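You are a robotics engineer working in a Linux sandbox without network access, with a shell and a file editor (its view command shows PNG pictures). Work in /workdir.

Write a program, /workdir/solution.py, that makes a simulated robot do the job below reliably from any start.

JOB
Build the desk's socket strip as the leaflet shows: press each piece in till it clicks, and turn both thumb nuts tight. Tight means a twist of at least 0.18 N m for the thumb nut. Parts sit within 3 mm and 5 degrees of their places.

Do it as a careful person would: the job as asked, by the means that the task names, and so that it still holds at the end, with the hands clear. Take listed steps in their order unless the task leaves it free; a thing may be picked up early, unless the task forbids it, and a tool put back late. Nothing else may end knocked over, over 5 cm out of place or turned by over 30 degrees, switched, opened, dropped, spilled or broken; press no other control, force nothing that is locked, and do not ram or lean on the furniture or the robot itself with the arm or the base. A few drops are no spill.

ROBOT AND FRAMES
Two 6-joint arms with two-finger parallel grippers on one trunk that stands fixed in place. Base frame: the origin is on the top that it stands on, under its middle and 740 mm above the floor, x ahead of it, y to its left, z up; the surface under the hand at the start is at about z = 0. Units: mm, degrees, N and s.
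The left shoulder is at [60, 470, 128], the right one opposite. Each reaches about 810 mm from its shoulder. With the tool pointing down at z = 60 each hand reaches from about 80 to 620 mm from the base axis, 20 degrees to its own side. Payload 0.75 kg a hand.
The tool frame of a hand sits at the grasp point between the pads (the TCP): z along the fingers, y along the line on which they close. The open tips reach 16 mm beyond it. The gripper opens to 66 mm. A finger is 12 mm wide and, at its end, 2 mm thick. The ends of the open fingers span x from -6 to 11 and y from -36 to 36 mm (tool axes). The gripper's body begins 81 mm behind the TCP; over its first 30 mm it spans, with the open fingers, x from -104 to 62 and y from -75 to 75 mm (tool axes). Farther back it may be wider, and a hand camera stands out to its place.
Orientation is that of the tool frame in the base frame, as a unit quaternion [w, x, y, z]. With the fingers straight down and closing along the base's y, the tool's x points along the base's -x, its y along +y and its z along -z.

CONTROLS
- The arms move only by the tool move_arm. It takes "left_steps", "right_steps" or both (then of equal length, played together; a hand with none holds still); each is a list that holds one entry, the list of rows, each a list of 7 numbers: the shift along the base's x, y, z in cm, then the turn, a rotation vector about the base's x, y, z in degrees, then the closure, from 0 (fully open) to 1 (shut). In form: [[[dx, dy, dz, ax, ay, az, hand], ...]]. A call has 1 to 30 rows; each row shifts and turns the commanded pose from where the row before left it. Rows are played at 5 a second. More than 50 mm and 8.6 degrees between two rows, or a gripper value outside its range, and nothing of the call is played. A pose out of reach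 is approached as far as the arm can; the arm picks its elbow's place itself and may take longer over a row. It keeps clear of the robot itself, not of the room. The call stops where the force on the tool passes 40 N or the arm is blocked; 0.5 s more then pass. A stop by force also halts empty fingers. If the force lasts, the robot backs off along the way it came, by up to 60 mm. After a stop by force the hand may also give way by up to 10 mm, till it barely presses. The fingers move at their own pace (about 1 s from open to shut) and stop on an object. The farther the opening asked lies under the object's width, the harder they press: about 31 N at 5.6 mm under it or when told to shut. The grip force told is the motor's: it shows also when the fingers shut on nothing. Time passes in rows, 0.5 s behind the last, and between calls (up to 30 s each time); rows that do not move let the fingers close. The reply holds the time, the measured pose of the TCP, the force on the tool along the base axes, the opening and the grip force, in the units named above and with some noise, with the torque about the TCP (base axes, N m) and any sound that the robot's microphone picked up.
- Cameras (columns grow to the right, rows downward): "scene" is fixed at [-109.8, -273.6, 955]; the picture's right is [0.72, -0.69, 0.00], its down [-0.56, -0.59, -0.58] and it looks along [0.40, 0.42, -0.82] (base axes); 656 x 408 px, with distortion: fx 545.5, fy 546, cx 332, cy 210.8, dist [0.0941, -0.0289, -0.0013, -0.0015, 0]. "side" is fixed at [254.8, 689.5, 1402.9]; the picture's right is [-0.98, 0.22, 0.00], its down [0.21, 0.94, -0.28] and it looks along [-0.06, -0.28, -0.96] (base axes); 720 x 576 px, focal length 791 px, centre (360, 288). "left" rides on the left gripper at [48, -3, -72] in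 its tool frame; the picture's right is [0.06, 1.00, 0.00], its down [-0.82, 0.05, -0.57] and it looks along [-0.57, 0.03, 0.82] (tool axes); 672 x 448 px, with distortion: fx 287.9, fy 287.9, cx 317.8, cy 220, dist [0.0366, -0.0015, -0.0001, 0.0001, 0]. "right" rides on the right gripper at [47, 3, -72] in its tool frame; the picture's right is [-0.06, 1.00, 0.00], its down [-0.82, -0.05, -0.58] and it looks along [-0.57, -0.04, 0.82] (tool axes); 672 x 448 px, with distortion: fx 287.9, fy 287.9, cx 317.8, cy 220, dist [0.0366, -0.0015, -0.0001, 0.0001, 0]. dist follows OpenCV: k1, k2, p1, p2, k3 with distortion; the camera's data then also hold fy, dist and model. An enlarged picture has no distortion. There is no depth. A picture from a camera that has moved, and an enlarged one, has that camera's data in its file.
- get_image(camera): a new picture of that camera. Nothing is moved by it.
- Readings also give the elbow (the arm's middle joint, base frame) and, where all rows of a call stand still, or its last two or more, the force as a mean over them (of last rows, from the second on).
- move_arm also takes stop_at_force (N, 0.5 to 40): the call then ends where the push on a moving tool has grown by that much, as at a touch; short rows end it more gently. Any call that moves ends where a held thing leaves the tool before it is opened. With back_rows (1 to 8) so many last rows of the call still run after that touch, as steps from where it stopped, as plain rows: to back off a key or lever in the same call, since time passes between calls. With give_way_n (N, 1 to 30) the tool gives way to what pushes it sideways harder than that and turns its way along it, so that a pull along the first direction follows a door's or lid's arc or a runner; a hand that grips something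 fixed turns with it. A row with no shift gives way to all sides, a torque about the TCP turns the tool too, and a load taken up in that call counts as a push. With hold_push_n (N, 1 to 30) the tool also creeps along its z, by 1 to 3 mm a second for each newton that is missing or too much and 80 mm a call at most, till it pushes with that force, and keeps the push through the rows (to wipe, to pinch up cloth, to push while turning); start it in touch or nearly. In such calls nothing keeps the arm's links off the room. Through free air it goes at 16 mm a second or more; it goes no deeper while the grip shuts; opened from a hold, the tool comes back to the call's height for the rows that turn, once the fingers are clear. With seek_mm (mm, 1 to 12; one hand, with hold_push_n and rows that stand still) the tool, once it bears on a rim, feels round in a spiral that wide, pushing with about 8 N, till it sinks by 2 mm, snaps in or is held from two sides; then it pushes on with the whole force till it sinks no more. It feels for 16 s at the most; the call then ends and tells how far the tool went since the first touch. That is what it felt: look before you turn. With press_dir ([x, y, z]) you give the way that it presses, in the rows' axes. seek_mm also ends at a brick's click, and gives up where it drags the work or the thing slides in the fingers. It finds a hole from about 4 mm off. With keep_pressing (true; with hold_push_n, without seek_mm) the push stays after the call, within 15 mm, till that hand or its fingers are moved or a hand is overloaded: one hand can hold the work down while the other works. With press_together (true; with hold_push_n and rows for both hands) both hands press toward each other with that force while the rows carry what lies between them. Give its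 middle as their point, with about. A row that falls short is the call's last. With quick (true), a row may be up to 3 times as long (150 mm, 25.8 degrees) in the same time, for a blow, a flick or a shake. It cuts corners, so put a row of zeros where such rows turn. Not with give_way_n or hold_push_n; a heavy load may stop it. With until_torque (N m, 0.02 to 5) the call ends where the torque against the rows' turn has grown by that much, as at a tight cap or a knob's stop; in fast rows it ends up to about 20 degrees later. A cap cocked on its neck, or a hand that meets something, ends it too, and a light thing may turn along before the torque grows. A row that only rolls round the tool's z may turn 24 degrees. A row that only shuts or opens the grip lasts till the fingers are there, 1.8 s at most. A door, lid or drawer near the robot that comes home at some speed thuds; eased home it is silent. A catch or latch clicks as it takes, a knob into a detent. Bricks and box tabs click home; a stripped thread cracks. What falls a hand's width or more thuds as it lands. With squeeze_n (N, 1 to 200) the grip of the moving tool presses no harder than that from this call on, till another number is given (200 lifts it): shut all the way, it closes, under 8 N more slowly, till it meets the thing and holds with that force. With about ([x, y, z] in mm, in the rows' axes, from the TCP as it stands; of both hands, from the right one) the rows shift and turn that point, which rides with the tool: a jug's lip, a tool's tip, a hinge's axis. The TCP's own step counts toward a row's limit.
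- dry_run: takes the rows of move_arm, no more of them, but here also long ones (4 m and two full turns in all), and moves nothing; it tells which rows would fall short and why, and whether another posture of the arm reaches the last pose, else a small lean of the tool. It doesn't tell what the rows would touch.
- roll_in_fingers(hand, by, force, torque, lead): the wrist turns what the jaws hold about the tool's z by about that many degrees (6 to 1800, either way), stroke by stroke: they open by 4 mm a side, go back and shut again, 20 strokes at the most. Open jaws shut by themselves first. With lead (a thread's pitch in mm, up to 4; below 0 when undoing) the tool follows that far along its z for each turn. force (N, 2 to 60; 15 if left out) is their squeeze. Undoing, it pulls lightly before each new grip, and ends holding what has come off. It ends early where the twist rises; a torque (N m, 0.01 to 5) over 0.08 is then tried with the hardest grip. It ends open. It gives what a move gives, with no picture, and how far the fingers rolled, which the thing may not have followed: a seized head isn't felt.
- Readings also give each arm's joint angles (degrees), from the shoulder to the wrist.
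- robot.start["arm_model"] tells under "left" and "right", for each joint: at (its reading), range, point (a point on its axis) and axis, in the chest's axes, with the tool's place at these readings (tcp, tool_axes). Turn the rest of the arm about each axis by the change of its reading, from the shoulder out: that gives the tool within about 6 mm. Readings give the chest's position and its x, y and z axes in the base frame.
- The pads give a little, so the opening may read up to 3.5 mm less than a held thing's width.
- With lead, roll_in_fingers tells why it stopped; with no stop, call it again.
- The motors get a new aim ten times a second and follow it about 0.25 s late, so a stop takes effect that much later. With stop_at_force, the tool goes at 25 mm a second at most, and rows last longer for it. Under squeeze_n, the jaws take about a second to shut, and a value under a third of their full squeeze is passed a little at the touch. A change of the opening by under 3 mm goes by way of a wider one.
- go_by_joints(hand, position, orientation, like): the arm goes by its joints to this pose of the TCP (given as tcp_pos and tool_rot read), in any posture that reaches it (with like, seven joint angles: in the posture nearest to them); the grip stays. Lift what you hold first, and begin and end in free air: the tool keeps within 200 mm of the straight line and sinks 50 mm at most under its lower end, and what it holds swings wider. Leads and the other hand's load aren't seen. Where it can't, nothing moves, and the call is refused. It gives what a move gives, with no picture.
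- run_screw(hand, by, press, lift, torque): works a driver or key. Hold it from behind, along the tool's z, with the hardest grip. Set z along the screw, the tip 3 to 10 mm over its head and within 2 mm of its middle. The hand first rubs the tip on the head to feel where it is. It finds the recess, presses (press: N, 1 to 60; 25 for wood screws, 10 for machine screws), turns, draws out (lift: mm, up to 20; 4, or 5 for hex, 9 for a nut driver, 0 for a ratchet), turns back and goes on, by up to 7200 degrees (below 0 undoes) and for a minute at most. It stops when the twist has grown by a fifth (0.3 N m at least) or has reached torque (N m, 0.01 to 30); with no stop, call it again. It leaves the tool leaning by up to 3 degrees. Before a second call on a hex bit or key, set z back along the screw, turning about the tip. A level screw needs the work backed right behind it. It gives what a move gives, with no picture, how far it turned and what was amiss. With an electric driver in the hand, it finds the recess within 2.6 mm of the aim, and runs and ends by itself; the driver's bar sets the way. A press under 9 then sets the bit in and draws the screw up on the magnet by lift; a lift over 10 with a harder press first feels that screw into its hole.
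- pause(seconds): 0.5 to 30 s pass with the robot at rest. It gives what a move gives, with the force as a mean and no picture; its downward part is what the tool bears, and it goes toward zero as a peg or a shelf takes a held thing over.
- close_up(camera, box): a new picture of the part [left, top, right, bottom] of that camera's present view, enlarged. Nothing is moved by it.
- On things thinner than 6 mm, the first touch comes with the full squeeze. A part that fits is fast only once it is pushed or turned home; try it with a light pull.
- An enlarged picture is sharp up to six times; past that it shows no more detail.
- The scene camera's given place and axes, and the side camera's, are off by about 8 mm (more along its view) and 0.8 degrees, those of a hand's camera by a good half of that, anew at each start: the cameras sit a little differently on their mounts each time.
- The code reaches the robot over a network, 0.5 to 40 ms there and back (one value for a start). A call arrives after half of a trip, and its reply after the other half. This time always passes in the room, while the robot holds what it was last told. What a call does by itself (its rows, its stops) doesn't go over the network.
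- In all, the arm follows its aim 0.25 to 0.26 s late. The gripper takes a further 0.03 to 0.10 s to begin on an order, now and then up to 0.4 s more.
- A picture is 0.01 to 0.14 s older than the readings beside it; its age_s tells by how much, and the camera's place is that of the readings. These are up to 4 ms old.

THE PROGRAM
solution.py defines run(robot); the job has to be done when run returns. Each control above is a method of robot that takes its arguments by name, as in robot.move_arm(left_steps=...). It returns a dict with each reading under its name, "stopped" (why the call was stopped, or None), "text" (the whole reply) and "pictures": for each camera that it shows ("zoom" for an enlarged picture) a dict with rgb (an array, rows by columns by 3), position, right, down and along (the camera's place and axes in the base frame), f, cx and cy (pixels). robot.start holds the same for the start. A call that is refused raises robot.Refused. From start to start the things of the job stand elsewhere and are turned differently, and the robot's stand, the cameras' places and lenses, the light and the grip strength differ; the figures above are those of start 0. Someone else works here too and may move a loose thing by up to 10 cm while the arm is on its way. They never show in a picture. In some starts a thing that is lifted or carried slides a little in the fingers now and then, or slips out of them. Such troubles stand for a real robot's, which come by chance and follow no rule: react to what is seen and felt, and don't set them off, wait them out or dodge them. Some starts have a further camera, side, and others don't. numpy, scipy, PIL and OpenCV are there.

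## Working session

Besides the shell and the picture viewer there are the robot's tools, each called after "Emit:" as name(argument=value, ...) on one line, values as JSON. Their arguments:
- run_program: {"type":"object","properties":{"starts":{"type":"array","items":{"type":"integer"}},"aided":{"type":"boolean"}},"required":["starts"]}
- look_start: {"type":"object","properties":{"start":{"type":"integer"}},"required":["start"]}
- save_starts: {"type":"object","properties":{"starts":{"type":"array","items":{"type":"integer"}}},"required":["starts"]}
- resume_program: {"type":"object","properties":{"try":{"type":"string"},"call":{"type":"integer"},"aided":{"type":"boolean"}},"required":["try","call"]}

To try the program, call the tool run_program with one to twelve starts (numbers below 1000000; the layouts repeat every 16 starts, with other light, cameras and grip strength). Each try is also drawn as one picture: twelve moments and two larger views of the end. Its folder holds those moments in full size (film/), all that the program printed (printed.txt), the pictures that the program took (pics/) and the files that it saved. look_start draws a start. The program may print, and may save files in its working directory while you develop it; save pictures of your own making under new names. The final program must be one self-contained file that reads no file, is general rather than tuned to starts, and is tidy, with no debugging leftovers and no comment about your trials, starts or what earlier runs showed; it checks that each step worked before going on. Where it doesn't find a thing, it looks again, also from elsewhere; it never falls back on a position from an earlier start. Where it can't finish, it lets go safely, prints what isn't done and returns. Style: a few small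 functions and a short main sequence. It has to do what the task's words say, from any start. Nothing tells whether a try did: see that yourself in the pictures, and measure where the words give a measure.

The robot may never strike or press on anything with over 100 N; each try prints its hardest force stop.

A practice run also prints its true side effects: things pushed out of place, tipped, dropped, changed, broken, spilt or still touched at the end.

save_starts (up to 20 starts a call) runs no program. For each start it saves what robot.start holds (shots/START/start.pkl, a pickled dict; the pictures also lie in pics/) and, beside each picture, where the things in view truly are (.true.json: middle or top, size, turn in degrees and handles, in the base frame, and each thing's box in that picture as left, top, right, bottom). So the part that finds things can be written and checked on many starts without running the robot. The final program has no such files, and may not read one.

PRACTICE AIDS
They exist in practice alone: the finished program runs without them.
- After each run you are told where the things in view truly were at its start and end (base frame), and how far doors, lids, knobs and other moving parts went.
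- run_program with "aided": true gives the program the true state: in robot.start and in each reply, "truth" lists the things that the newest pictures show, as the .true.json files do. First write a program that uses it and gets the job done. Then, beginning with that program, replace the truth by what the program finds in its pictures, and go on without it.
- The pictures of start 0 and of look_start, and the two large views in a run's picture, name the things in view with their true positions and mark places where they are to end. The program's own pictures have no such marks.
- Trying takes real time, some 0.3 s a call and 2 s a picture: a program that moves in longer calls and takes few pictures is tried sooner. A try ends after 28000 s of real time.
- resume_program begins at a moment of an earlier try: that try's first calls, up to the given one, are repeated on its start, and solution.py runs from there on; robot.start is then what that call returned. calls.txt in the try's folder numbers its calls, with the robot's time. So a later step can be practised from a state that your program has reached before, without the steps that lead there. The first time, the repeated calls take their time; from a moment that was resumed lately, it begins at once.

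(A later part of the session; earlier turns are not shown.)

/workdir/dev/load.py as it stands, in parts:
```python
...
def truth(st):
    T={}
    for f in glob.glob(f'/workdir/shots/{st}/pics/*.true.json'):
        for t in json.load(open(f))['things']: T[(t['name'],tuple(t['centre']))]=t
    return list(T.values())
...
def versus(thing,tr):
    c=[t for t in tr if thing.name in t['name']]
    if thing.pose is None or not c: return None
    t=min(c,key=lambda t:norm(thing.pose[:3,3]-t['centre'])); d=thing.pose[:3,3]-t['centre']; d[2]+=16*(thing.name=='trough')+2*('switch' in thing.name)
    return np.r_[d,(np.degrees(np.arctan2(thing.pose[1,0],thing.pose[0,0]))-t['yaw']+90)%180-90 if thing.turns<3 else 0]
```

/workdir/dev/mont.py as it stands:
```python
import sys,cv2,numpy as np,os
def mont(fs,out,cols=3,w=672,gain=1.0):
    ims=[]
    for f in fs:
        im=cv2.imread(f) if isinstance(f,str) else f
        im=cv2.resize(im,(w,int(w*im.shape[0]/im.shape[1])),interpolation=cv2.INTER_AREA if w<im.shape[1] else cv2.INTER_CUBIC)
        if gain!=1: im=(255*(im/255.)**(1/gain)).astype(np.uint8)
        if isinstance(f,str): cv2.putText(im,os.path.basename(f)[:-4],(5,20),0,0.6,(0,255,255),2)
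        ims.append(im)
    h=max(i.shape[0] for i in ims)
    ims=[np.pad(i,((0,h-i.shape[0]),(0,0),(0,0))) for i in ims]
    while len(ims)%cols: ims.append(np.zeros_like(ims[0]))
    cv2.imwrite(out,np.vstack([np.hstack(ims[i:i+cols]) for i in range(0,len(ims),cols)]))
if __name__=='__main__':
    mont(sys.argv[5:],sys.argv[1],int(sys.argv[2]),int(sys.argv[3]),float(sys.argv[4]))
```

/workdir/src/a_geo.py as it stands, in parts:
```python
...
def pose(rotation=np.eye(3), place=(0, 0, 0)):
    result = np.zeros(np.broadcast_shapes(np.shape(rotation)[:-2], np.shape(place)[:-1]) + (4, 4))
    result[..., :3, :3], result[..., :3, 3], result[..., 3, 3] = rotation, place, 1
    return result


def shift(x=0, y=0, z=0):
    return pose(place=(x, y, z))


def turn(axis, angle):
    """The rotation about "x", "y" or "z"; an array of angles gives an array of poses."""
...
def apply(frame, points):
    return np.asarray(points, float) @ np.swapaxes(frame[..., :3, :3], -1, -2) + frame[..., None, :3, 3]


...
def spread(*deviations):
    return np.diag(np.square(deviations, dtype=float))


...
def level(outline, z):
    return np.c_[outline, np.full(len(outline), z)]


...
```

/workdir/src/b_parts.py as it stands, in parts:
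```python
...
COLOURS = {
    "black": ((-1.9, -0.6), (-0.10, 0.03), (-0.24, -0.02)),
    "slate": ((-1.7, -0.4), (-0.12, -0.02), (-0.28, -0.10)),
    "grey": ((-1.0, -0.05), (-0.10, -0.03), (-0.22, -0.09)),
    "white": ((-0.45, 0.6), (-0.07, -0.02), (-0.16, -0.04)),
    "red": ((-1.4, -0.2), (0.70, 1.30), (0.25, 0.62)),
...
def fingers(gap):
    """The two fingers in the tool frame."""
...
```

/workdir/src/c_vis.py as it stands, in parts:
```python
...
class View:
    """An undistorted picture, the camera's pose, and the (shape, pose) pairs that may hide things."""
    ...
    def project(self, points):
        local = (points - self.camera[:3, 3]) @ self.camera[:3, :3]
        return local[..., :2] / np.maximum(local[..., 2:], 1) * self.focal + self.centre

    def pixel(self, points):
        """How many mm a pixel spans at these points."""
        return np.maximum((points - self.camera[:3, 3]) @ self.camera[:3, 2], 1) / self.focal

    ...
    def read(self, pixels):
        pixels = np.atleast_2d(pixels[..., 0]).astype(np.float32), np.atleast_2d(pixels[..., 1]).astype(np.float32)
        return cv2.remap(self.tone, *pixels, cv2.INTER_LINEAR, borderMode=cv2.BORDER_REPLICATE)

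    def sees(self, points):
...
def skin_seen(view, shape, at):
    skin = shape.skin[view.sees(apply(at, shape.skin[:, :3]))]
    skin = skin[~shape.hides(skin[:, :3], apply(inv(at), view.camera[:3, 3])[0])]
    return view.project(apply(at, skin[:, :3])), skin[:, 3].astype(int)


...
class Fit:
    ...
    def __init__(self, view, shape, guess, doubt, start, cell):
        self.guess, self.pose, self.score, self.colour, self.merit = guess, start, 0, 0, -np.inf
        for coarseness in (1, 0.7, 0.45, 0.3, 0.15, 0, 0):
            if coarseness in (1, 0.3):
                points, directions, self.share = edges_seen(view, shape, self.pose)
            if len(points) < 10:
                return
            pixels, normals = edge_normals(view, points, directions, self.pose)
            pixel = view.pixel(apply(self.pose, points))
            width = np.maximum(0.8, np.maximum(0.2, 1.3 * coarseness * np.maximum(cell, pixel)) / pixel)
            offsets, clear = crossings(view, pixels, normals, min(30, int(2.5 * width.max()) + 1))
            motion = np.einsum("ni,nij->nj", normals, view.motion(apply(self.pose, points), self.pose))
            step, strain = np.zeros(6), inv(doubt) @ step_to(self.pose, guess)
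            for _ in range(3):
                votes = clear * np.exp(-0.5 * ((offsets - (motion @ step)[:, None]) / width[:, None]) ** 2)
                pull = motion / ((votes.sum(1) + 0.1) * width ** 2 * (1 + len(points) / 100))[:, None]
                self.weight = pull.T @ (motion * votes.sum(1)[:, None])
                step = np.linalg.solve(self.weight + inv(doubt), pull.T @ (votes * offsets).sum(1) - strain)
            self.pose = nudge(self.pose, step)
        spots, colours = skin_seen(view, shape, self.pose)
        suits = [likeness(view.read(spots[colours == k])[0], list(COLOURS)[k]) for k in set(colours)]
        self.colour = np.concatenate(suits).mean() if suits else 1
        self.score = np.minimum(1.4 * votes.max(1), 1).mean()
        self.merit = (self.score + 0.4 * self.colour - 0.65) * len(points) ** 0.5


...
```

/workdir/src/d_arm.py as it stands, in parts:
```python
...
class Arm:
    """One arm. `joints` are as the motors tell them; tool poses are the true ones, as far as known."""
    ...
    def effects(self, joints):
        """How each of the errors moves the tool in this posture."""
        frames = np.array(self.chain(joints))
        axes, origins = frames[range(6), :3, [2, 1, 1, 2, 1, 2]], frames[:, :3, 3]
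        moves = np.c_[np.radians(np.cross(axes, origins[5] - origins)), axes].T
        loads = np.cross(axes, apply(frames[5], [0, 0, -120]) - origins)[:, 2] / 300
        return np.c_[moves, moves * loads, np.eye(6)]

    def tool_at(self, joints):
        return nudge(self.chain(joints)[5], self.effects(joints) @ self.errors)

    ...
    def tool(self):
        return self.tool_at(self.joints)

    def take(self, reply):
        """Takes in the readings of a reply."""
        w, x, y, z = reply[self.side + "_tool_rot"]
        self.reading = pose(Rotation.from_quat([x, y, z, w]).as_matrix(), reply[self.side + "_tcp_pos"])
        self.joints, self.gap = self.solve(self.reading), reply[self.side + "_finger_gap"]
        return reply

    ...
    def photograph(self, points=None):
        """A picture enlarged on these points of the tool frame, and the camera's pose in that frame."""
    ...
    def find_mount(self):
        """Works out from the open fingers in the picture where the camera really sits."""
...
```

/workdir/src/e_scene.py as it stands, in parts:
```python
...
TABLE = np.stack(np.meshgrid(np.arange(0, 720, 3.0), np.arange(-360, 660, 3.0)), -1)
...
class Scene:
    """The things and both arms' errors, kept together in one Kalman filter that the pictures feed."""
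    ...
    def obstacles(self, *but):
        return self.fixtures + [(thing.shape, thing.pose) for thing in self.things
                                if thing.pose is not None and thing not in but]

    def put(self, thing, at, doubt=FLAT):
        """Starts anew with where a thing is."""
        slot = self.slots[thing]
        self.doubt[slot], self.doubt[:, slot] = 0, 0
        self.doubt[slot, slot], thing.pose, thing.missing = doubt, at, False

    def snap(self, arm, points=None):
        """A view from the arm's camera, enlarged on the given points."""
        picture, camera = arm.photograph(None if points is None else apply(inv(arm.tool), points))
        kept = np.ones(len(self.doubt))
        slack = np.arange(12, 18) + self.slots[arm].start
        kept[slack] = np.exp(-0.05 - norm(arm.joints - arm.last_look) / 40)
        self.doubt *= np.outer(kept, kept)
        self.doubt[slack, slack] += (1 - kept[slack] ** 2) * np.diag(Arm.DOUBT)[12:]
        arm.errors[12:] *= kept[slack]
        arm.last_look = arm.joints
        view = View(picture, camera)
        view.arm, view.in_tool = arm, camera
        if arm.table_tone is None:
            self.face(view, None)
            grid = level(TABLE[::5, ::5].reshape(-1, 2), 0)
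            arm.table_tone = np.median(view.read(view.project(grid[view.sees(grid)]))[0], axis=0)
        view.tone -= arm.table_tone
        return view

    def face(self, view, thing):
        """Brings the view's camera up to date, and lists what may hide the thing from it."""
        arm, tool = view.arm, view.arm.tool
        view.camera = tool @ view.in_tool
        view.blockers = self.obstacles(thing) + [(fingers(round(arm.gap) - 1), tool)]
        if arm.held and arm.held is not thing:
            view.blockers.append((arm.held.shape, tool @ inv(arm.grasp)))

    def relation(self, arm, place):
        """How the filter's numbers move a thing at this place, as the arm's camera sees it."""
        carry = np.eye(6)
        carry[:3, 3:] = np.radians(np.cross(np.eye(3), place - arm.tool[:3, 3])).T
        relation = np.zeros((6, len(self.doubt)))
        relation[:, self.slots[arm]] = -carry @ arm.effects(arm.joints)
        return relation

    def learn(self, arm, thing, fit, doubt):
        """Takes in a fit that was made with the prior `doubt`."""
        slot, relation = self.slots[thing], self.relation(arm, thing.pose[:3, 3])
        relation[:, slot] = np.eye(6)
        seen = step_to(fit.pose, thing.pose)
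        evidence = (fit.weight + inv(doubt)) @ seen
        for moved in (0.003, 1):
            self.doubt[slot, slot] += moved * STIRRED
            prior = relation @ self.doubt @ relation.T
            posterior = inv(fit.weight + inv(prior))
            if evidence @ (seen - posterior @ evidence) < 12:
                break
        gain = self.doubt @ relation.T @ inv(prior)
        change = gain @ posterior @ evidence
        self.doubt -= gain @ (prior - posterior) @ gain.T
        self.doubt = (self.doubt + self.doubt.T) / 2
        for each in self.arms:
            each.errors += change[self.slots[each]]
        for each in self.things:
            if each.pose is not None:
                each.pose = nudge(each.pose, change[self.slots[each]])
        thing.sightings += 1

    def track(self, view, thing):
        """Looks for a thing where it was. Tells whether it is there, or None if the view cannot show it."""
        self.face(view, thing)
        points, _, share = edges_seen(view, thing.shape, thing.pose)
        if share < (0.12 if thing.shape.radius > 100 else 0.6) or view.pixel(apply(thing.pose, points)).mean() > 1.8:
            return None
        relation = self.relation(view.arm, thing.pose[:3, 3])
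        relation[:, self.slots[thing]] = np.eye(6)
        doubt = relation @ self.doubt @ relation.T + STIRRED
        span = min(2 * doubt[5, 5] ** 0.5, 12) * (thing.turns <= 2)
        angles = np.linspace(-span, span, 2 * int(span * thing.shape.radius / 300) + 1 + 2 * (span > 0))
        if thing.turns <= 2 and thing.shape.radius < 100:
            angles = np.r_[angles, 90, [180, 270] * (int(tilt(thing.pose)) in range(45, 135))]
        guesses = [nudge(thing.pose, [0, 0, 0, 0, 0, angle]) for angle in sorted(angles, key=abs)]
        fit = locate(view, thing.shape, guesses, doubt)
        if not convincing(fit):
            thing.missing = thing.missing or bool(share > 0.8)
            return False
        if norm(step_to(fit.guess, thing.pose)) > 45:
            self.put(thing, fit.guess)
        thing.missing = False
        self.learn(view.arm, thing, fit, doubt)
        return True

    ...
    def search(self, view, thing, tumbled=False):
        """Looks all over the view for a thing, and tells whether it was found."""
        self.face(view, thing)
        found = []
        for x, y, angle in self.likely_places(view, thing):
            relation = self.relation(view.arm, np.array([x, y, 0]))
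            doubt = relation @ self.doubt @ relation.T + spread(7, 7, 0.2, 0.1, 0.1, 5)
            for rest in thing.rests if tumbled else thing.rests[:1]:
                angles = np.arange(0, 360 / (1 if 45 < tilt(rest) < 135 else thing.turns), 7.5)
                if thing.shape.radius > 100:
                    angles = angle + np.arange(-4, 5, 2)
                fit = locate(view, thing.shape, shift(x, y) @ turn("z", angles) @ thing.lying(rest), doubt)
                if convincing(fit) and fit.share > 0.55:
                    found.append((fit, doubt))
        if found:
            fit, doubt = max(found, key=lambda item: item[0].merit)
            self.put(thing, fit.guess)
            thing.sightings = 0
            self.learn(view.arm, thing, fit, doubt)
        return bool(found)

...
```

View /workdir/v/a.png

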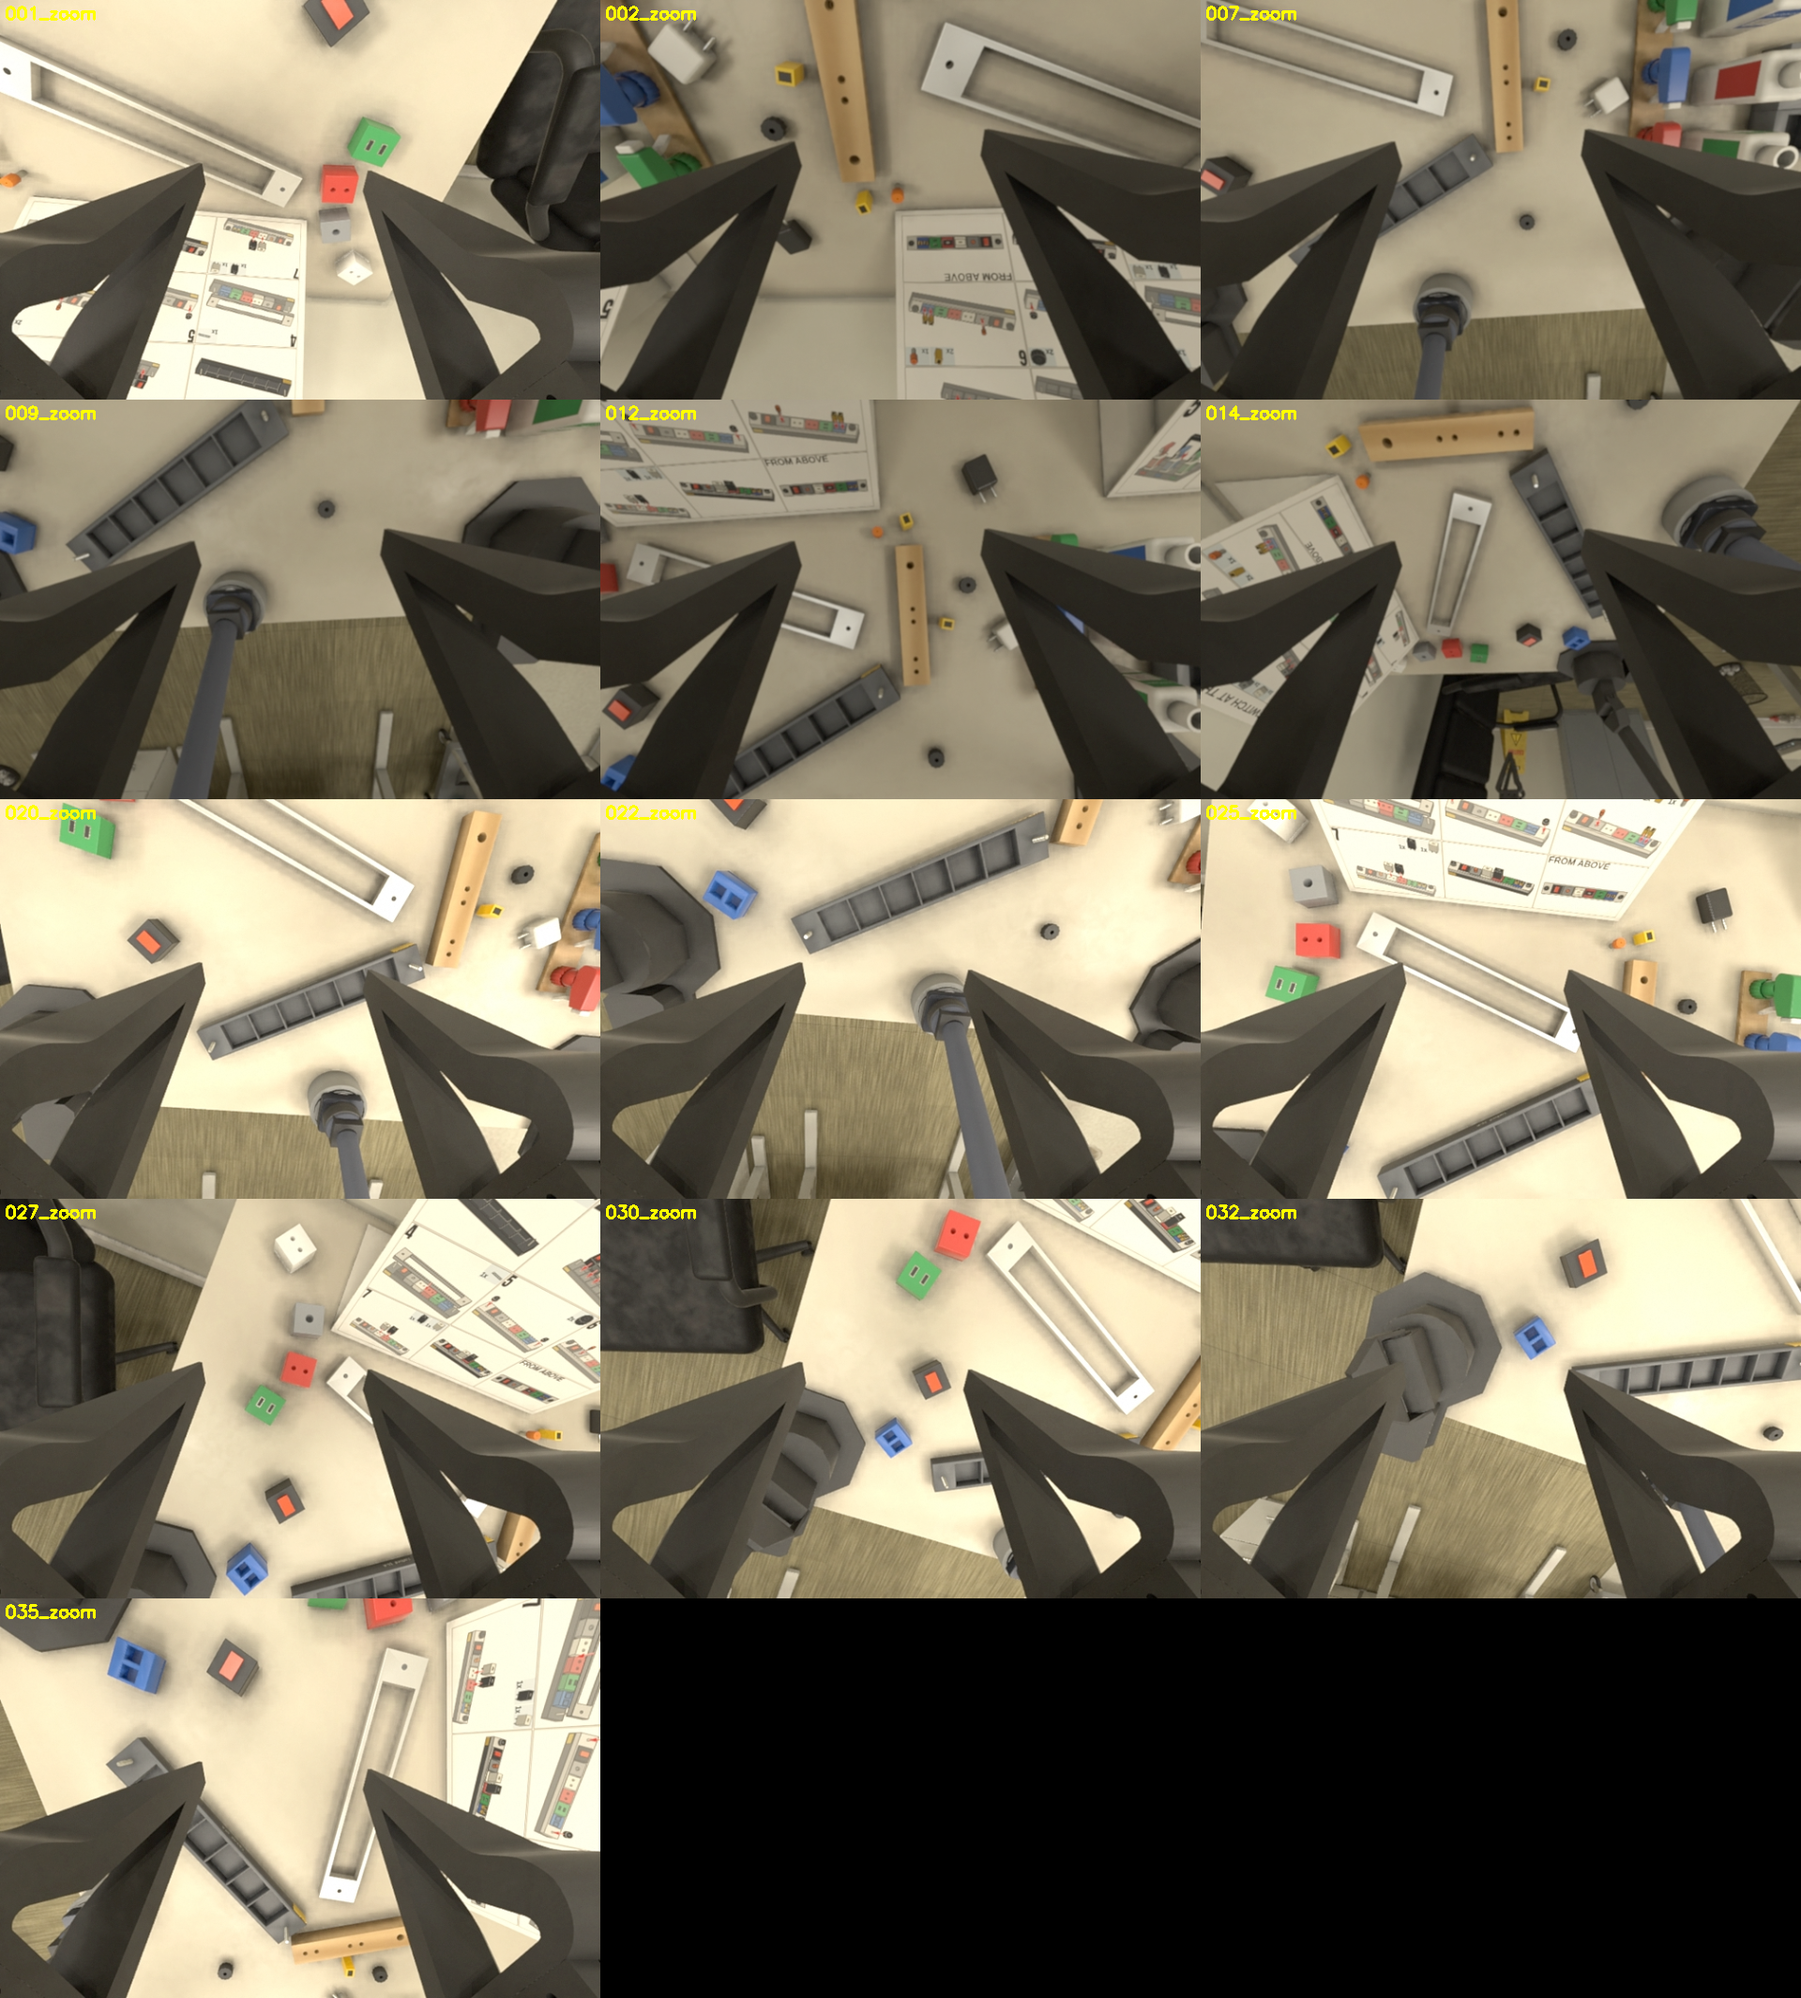

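```bash
cd /workdir && python3 - <<'E'
s=open('src/e_scene.py').read()
a=s.index("    def snap(self"); b=s.index("    def learn(self")
s=s[:a]+'''    def snap(self, arm, points=None):
        """A view from the arm's camera, enlarged on the given points."""
        view = View(*arm.photograph(None if points is None else apply(inv(arm.tool), points)))
        view.arm, view.joints, view.in_tool = arm, arm.joints, view.camera
        view.riders = [(fingers(round(arm.gap) - 1), np.eye(4))]
        if arm.table_tone is None:
            self.face(view, None)
            grid = level(TABLE[::5, ::5].reshape(-1, 2), 0)
            arm.table_tone = np.median(view.read(view.project(grid[view.sees(grid)]))[0], axis=0)
        view.tone -= arm.table_tone
        return view

    def face(self, view, thing):
        """Brings the view's camera up to date, and lists what may hide the thing from it."""
        arm = view.arm
        if arm.last_look is not view.joints:
            kept = np.ones(len(self.doubt))
            slack = np.arange(12, 18) + self.slots[arm].start
            kept[slack] = np.exp(-0.05 - norm(view.joints - arm.last_look) / 40)
            self.doubt *= np.outer(kept, kept)
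            self.doubt[slack, slack] += (1 - kept[slack] ** 2) * np.diag(Arm.DOUBT)[12:]
            arm.errors[12:] *= kept[slack]
            arm.last_look = view.joints
        view.tool = arm.tool_at(view.joints)
        view.camera = view.tool @ view.in_tool
        view.blockers = self.obstacles(thing) + [(shape, view.tool @ at) for shape, at in view.riders]

    def relation(self, view, place, thing=None):
        """How the filter's numbers move a thing at this place, as the view's camera sees it."""
        carry = np.eye(6)
        carry[:3, 3:] = np.radians(np.cross(np.eye(3), place - view.tool[:3, 3])).T
        relation = np.zeros((6, len(self.doubt)))
        relation[:, self.slots[view.arm]] = -carry @ view.arm.effects(view.joints)
        if thing:
            relation[:, self.slots[thing]] = np.eye(6)
        return relation

'''+s[b:]
s=s.replace('''    def learn(self, arm, thing, fit, doubt):''','''    def learn(self, view, thing, fit):''')
s=s.replace('''"""Takes in a fit that was made with the prior `doubt`."""
        slot, relation = self.slots[thing], self.relation(arm, thing.pose[:3, 3])
        relation[:, slot] = np.eye(6)
''','''"""Takes in a fit. One that disagrees with the filter means that the thing has moved."""
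        slot, relation = self.slots[thing], self.relation(view, thing.pose[:3, 3], thing)
''').replace("inv(doubt)) @ seen","inv(fit.doubt)) @ seen")
s=s.replace('''        relation = self.relation(view.arm, thing.pose[:3, 3])
        relation[:, self.slots[thing]] = np.eye(6)
''','''        relation = self.relation(view, thing.pose[:3, 3], thing)
''').replace("self.learn(view.arm, thing, fit, doubt)","self.learn(view, thing, fit)").replace("self.relation(view.arm, np.array","self.relation(view, np.array")
open('src/e_scene.py','w').write(s)
s=open('src/c_vis.py').read()
s=s.replace("self.guess, self.pose, self.score, self.colour, self.merit = guess, start, 0, 0, -np.inf","self.guess, self.doubt, self.pose = guess, doubt, start\n        self.score, self.colour, self.merit = 0, 0, -np.inf")
open('src/c_vis.py','w').write(s)
E
cat >> dev/load.py <<'E'
def calls(folder):
    f=open(f'/workdir/runs/{folder}/calls.pkl','rb'); start=pickle.load(f); L=[]
    while True:
        try: L.append(pickle.load(f))
        except Exception: return start,L
def unpack(r):
    r=dict(r); r['pictures']={k:{**p,'rgb':cv2.imdecode(p['rgb'],1)} for k,p in r['pictures'].items()}; return r
class Shown:
    def close_up(s,camera,box): return s.reply
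def survey_views(folder):
    rb=Shown(); rb.start,L=calls(folder); sc=Scene(rb); V=[]; n=0
    for name,kw,r in L:
        if name=='move_arm': sc.arms['right_steps' in kw].take(r)
        else:
            arm=sc.arms[kw['camera']=='right']; rb.reply=unpack(r); n+=1
            if n<3: arm.find_mount()
            else: V.append(sc.snap(arm)); V[-1].rgb=rb.reply['pictures']['zoom']['rgb']
    return sc,V
def true_pose(thing,t):
    c=np.array(t['centre'],float); c[2]-=16*(thing.name=='trough')+2*('switch' in thing.name)
    return shift(*c)@turn('z',t['yaw'])@thing.rests[0]
STARTS=[0,2,3,5,6,7,8,10,12,13]
E
cat > dev/t13.py <<'E'
from load import *
import collections
rec=collections.defaultdict(list); out=[]
_loc=locate
def locate(view,shape,guesses,doubt,tries=3):
    f=_loc(view,shape,guesses,doubt,tries); globals()['lastfit']=f; return f
import load; load.locate=locate
load.convincing=lambda f: f is not None and f.score>.45
for st in STARTS:
    sc,V=survey_views(f'009_start{st}'); tr=truth(st); used=[]
    for th in sc.things[1:]:
        t=[t for t in tr if th.name in t['name'] and t not in used][0]; used.append(t); sc.put(th,true_pose(th,t),spread(.5,.5,.2,.1,.1,.5))
    V=[V[k] for k in (1,0,2,3,5,4,6,7,8,9,10)]
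    for rep in range(2):
      for v in V:
        for th in [sc.trough,sc.parts[6]]+(sc.parts[:6]+sc.parts[7:] if rep else []):
            r=sc.track(v,th)
            if r is None or not rep: continue
            f=lastfit
            if f is None or f.score==0: continue
            sp,col=skin_seen(v,th.shape,f.pose); m=col==list(COLOURS).index(th.colour)
            if m.any(): rec[th.name].append((st,v.arm.side,f.score,f.colour,f.share,v.pixel(f.pose[:3,3]),v.read(sp[m])[0],v.arm.table_tone))
    print(st,[a.table_tone for a in sc.arms],'err',np.array([norm(versus(t,tr)[:3]) for t in sc.things[1:]]).round(0).astype(int))
    out.append((st,[a.errors for a in sc.arms]))
pickle.dump((dict(rec),out),open('/workdir/dev/stats.pkl','wb'))
for n,R in rec.items():
    T=np.concatenate([r[6] for r in R if r[2]>.5])
    print(n[:14].ljust(14),len(R),'score',np.percentile([r[2] for r in R],[5,25,50,90]),'col',np.percentile([r[3] for r in R],[5,25,50]),*[np.percentile(T[:,k],[4,20,80,96]) for k in range(3)])
E
time python3 dev/t13.py
```

```text
0 [array([4.51, 0.11, 0.31], dtype=float32), array([4.82, 0.1 , 0.29], dtype=float32)] err [4 9 6 6 7 9 6 2 1 1 6 6 3 4 7]
2 [array([4.83, 0.03, 0.19], dtype=float32), array([4.98, 0.09, 0.25], dtype=float32)] err [ 1  1  1 10  1  1  1  1  0  3  3  2  2  0  2]
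3 [array([4.67, 0.08, 0.3 ], dtype=float32), array([4.58, 0.05, 0.26], dtype=float32)] err [1 1 1 2 1 1 2 0 2 3 4 5 1 4 4]
5 [array([4.94, 0.06, 0.25], dtype=float32), array([4.96, 0.1 , 0.3 ], dtype=float32)] err [2 3 3 2 2 1 2 1 2 0 1 1 2 1 1]
6 [array([4.71, 0.05, 0.24], dtype=float32), array([4.67, 0.04, 0.22], dtype=float32)] err [1 2 2 2 2 3 2 0 1 0 4 1 3 3 3]
7 [array([5.01, 0.09, 0.3 ], dtype=float32), array([4.7 , 0.01, 0.23], dtype=float32)] err [1 1 1 2 1 1 1 1 2 2 5 5 3 2 4]
8 [array([4.69, 0.08, 0.27], dtype=float32), array([4.94, 0.09, 0.27], dtype=float32)] err [1 2 2 4 3 2 2 1 3 2 1 2 3 2 3]
10 [array([5.41, 0.07, 0.25], dtype=float32), array([4.96, 0.08, 0.26], dtype=float32)] err [2 0 1 1 1 1 1 1 2 2 1 0 1 3 3]
12 [array([4.87, 0.15, 0.35], dtype=float32), array([4.95, 0.09, 0.28], dtype=float32)] err [1 1 1 1 1 1 0 1 0 2 2 3 1 0 1]
13 [array([4.87, 0.07, 0.27], dtype=float32), array([5.01, 0.09, 0.28], dtype=float32)] err [2 1 1 1 1 1 1 1 1 3 0 3 0 2 3]
trough         97 score [0.71 0.78 0.83 0.91] col [0.51 0.62 0.69] [-1.31 -1.04 -0.65 -0.43] [-0.07 -0.06 -0.02  0.01] [-0.18 -0.17 -0.05  0.  ]
green charging 51 score [0.73 0.8  0.84 0.91] col [0.71 0.82 0.86] [-1.03 -0.83 -0.44 -0.31] [-0.8  -0.72 -0.29 -0.16] [-0.01  0.03  0.11  0.15]
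yellow network 105 score [0.59 0.67 0.74 0.86] col [0.23 0.37 0.5 ] [-0.93 -0.62 -0.16  0.02] [0.07 0.09 0.17 0.19] [0.27 0.43 0.97 1.37]
black charger  39 score [0.75 0.81 0.85 0.89] col [0.44 0.65 0.75] [-1.44 -1.14 -0.74 -0.39] [-0.05 -0.04  0.    0.03] [-0.14 -0.12  0.01  0.07]
face frame     84 score [0.68 0.81 0.86 0.97] col [0.48 0.74 0.91] [-0.44 -0.18  0.36  0.53] [-0.06 -0.05 -0.02  0.01] [-0.17 -0.14 -0.05  0.  ]
thumb nut      105 score [0.64 0.71 0.75 0.89] col [0.68 0.77 0.83] [-1.36 -1.04 -0.7  -0.51] [-0.05 -0.04  0.    0.02] [-0.15 -0.13 -0.    0.04]
orange fuse ca 61 score [0.55 0.61 0.69 0.78] col [0.35 0.56 0.65] [-0.79 -0.53 -0.2  -0.09] [0.22 0.31 0.55 0.59] [0.23 0.37 0.85 1.06]
white charger  48 score [0.52 0.61 0.69 0.83] col [0.5  0.72 0.78] [-0.56 -0.25  0.32  0.44] [-0.04 -0.03 -0.01  0.01] [-0.1  -0.1  -0.02  0.01]
red socket mod 45 score [0.69 0.73 0.81 0.92] col [0.44 0.52 0.61] [-1.09 -0.8  -0.37 -0.24] [0.26 0.44 0.91 1.01] [0.14 0.22 0.47 0.58]
grey fuse modu 43 score [0.64 0.73 0.76 0.82] col [0.5  0.56 0.67] [-0.85 -0.62 -0.12 -0.  ] [-0.06 -0.05 -0.01  0.  ] [-0.15 -0.14 -0.04 -0.01]
white socket m 32 score [0.62 0.67 0.74 0.84] col [0.49 0.68 0.82] [-0.53 -0.23  0.32  0.44] [-0.04 -0.03 -0.01  0.01] [-0.1  -0.09 -0.03  0.  ]
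black switch m 37 score [0.67 0.74 0.81 0.88] col [0.5  0.63 0.69] [-1.4  -1.13 -0.72 -0.5 ] [-0.04 -0.01  0.02  0.28] [-0.13 -0.08  0.02  0.12]
blue network m 32 score [0.65 0.73 0.8  0.88] col [0.39 0.47 0.57] [-1.15 -0.8  -0.38 -0.25] [-0.62 -0.44 -0.13 -0.05] [-1.11 -0.88 -0.41 -0.23]
real	2m23.852s
user	2m23.313s
sys	0m0.449s
```

```bash
cd /workdir; ls; ls src dev runs; wc -l src/*; cat dev/build.sh; cat src/a_geo.py
```

```text
__pycache__
dev
pics
runs
shots
solution.py
src
start0
v
dev:
__pycache__
build.sh
cal.pkl
dbg.py
kin0.py
load.py
mont.py
p1.py
plot.py
sim0.py
stats.pkl
t1.py
t10.py
t11.py
t12.py
t13.py
t2.py
t3.py
t4.py
t5.py
t6.py
t7.py
t8.py
t9.py
vis0.py

runs:
002_start4
003_start4
004_start13
004_start3
004_start4
004_start7
005_start4
005_start6
005_start9
006_start4
007_start22
007_start4
008_start4
009_start0
009_start10
009_start12
009_start13
009_start2
009_start3
009_start5
009_start6
009_start7
009_start8

src:
a_geo.py
b_parts.py
c_vis.py
d_arm.py
e_scene.py
f_plan.py
  167 src/a_geo.py
  168 src/b_parts.py
  190 src/c_vis.py
  148 src/d_arm.py
  173 src/e_scene.py
  104 src/f_plan.py
  950 total
#!/bin/sh
# usage: build.sh [extra files]
cd /workdir; cat src/[a-y]_*.py > solution.py; for f in "$@"; do cat $f >> solution.py; done; python3 -m py_compile solution.py && wc -l solution.py
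"""Builds the desk's socket strip with two arms and their hand cameras.

Lengths are in mm and angles in degrees. A pose is a 4x4 matrix; a step between two poses is
six numbers, a shift and a rotation vector, both along the axes that the poses are given in.
"""
from functools import lru_cache

import cv2
import numpy as np
from numpy.linalg import inv, norm
from scipy.spatial import ConvexHull
from scipy.spatial.transform import Rotation

UP = np.array([0.0, 0.0, 1.0])


# ---------------------------------------------------------------- geometry

def pose(rotation=np.eye(3), place=(0, 0, 0)):
    result = np.zeros(np.broadcast_shapes(np.shape(rotation)[:-2], np.shape(place)[:-1]) + (4, 4))
    result[..., :3, :3], result[..., :3, 3], result[..., 3, 3] = rotation, place, 1
    return result


def shift(x=0, y=0, z=0):
    return pose(place=(x, y, z))


def turn(axis, angle):
    """The rotation about "x", "y" or "z"; an array of angles gives an array of poses."""
    i, j = {"x": (1, 2), "y": (2, 0), "z": (0, 1)}[axis]
    result = np.zeros(np.shape(angle) + (4, 4)) + np.eye(4)
    result[..., i, i] = result[..., j, j] = np.cos(np.radians(angle))
    result[..., j, i] = np.sin(np.radians(angle))
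    result[..., i, j] = -result[..., j, i]
    return result


def nudge(start, step):
    rotation = cv2.Rodrigues(np.radians(np.array(step[3:], float)))[0]
    return pose(rotation @ start[:3, :3], start[:3, 3] + step[:3])


def step_to(goal, start):
    rotation = Rotation.from_matrix(goal[:3, :3] @ start[:3, :3].T)
    return np.r_[goal[:3, 3] - start[:3, 3], rotation.as_rotvec(degrees=True)]


def apply(frame, points):
    return np.asarray(points, float) @ np.swapaxes(frame[..., :3, :3], -1, -2) + frame[..., None, :3, 3]


def unit(vector):
    return vector / (norm(vector, axis=-1, keepdims=True) + 1e-12)


def tilt(frame):
    """How far the frame's z leans from the vertical."""
    return np.degrees(np.arccos(np.clip(frame[..., 2, 2], -1, 1)))


def spread(*deviations):
    return np.diag(np.square(deviations, dtype=float))


def rect(length, width, x=0, y=0):
    return np.array([[-1, -1], [1, -1], [1, 1], [-1, 1]]) * [length / 2, width / 2] + [x, y]


def ring(diameter, x=0, y=0, corners=12):
    angles = np.arange(corners) * 2 * np.pi / corners
    radius = diameter / (1 + np.cos(np.pi / corners))
    return np.c_[np.cos(angles), np.sin(angles)] * radius + [x, y]


def level(outline, z):
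    return np.c_[outline, np.full(len(outline), z)]


def between(start, end, spacing):
    count = max(1, round(norm(np.subtract(end, start)) / spacing))
    return start + np.outer((np.arange(count) + 0.5) / count, np.subtract(end, start))


class Shape:
    """Convex solids, with sample points on their edges and their coloured skin.

    A row of `edges` is a point, the edge's direction, the normals of the faces that meet there,
    and a radius: a rounded edge (radius over 0) shows only where it is part of the outline.
    """

    def __init__(self, spacing=3.0):
        self.spacing = spacing
        self.pieces, self.planes = [], np.zeros((0, 6, 4))
        self.edges, self.skin = np.zeros((0, 13)), np.zeros((0, 4))

    def line(self, start, end, faces=(UP, UP), radius=0):
        points = between(start, end, self.spacing)
        rest = np.r_[unit(np.subtract(end, start)), faces[0], faces[1], radius]
        self.edges = np.r_[self.edges, np.c_[points, np.tile(rest, (len(points), 1))]]
        return self

    def mark(self, outline, z, facing=UP):
        corners = level(outline, z)
        for start, end in zip(corners, np.roll(corners, -1, 0)):
            self.line(start, end, (facing, facing))
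        return self

    def solid(self, corners, margin=0):
        planes = np.unique(ConvexHull(corners).equations.round(4), axis=0) - [0, 0, 0, margin]
        return self._join(planes[None], [corners])

    def block(self, outline, low, high, margin=0):
        return self.solid(np.r_[level(outline, low), level(outline, high)], margin)

    def paint(self, points, colour):
        self.skin = np.r_[self.skin, np.c_[points, np.full(len(points), list(COLOURS).index(colour))]]
        return self

    def rim(self, outline, low, high, colour=None, radius=0):
        """The edges and side skin of a prism, grown by `radius` all round."""
        lows, highs = level(outline, low), level(outline, high)
        normals = unit(np.cross(np.roll(lows, -1, 0) - lows, UP))
        for i, normal in enumerate(normals):
            j = (i + 1) % len(outline)
            self.line(highs[i], highs[j], (normal, UP), radius).line(lows[i], lows[j], (normal, -UP), radius)
            self.line(lows[j], highs[j], (normal, normals[j]), radius or 0.01 * (len(outline) > 4))
            for point in between(lows[i], lows[j], 3 * self.spacing) if colour else ():
                self.paint(between(point, point + UP * (high - low), 3 * self.spacing) + normal * radius, colour)
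        return self

    def prism(self, outline, low, high, colour=None, radius=0):
        self.block(outline, low, high, 0.7 * radius).rim(outline, low, high, colour, radius)
        for share in (0.45, 0.8) if colour else ():
            inner = outline.mean(0) + share * (outline - outline.mean(0))
            for start, end in zip(inner, np.roll(inner, -1, 0)):
                points = between(start, end, 3 * self.spacing)
                self.paint(np.r_[level(points, high + radius), level(points, low - radius)], colour)
        return self

    def add(self, other, at=np.eye(4)):
        directions = (other.edges[:, 3:12].reshape(-1, 3) @ at[:3, :3].T).reshape(-1, 9)
        self.edges = np.r_[self.edges, np.c_[apply(at, other.edges[:, :3]), directions, other.edges[:, 12]]]
        self.skin = np.r_[self.skin, np.c_[apply(at, other.skin[:, :3]), other.skin[:, 3]]]
        return self._join(other.planes @ inv(at), [apply(at, piece) for piece in other.pieces])

    def _join(self, planes, pieces):
        faces = max(planes.shape[1], self.planes.shape[1])
        padded = [np.pad(p, ((0, 0), (0, faces - p.shape[1]), (0, 0)), "edge") for p in (self.planes, planes)]
        self.planes, self.pieces = np.concatenate(padded), self.pieces + pieces
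        self.corners = np.concatenate(self.pieces)
        self.radius = norm(self.corners, axis=1).max()
        return self

    def heights(self, points):
        """How far the points lie outside each face, as an array of faces by solids by points."""
        planes = np.swapaxes(self.planes, 0, 1).astype(np.float32)
        return planes[..., :3] @ points.astype(np.float32).T + planes[..., 3:]

    def distance(self, points):
        return self.heights(points).max(0).min(0)

    def hides(self, points, eye):
        near, far = self.heights(points) + 0.2, self.heights(eye[None]) + 0.2
        crossing = near / np.where(near == far, 1e-6, near - far)
        enter, leave = np.where(near > far, crossing, 0).max(0), np.where(near > far, 1, crossing).min(0)
        return (np.maximum(enter, 0) < np.minimum(leave, 1)).any(0)
```

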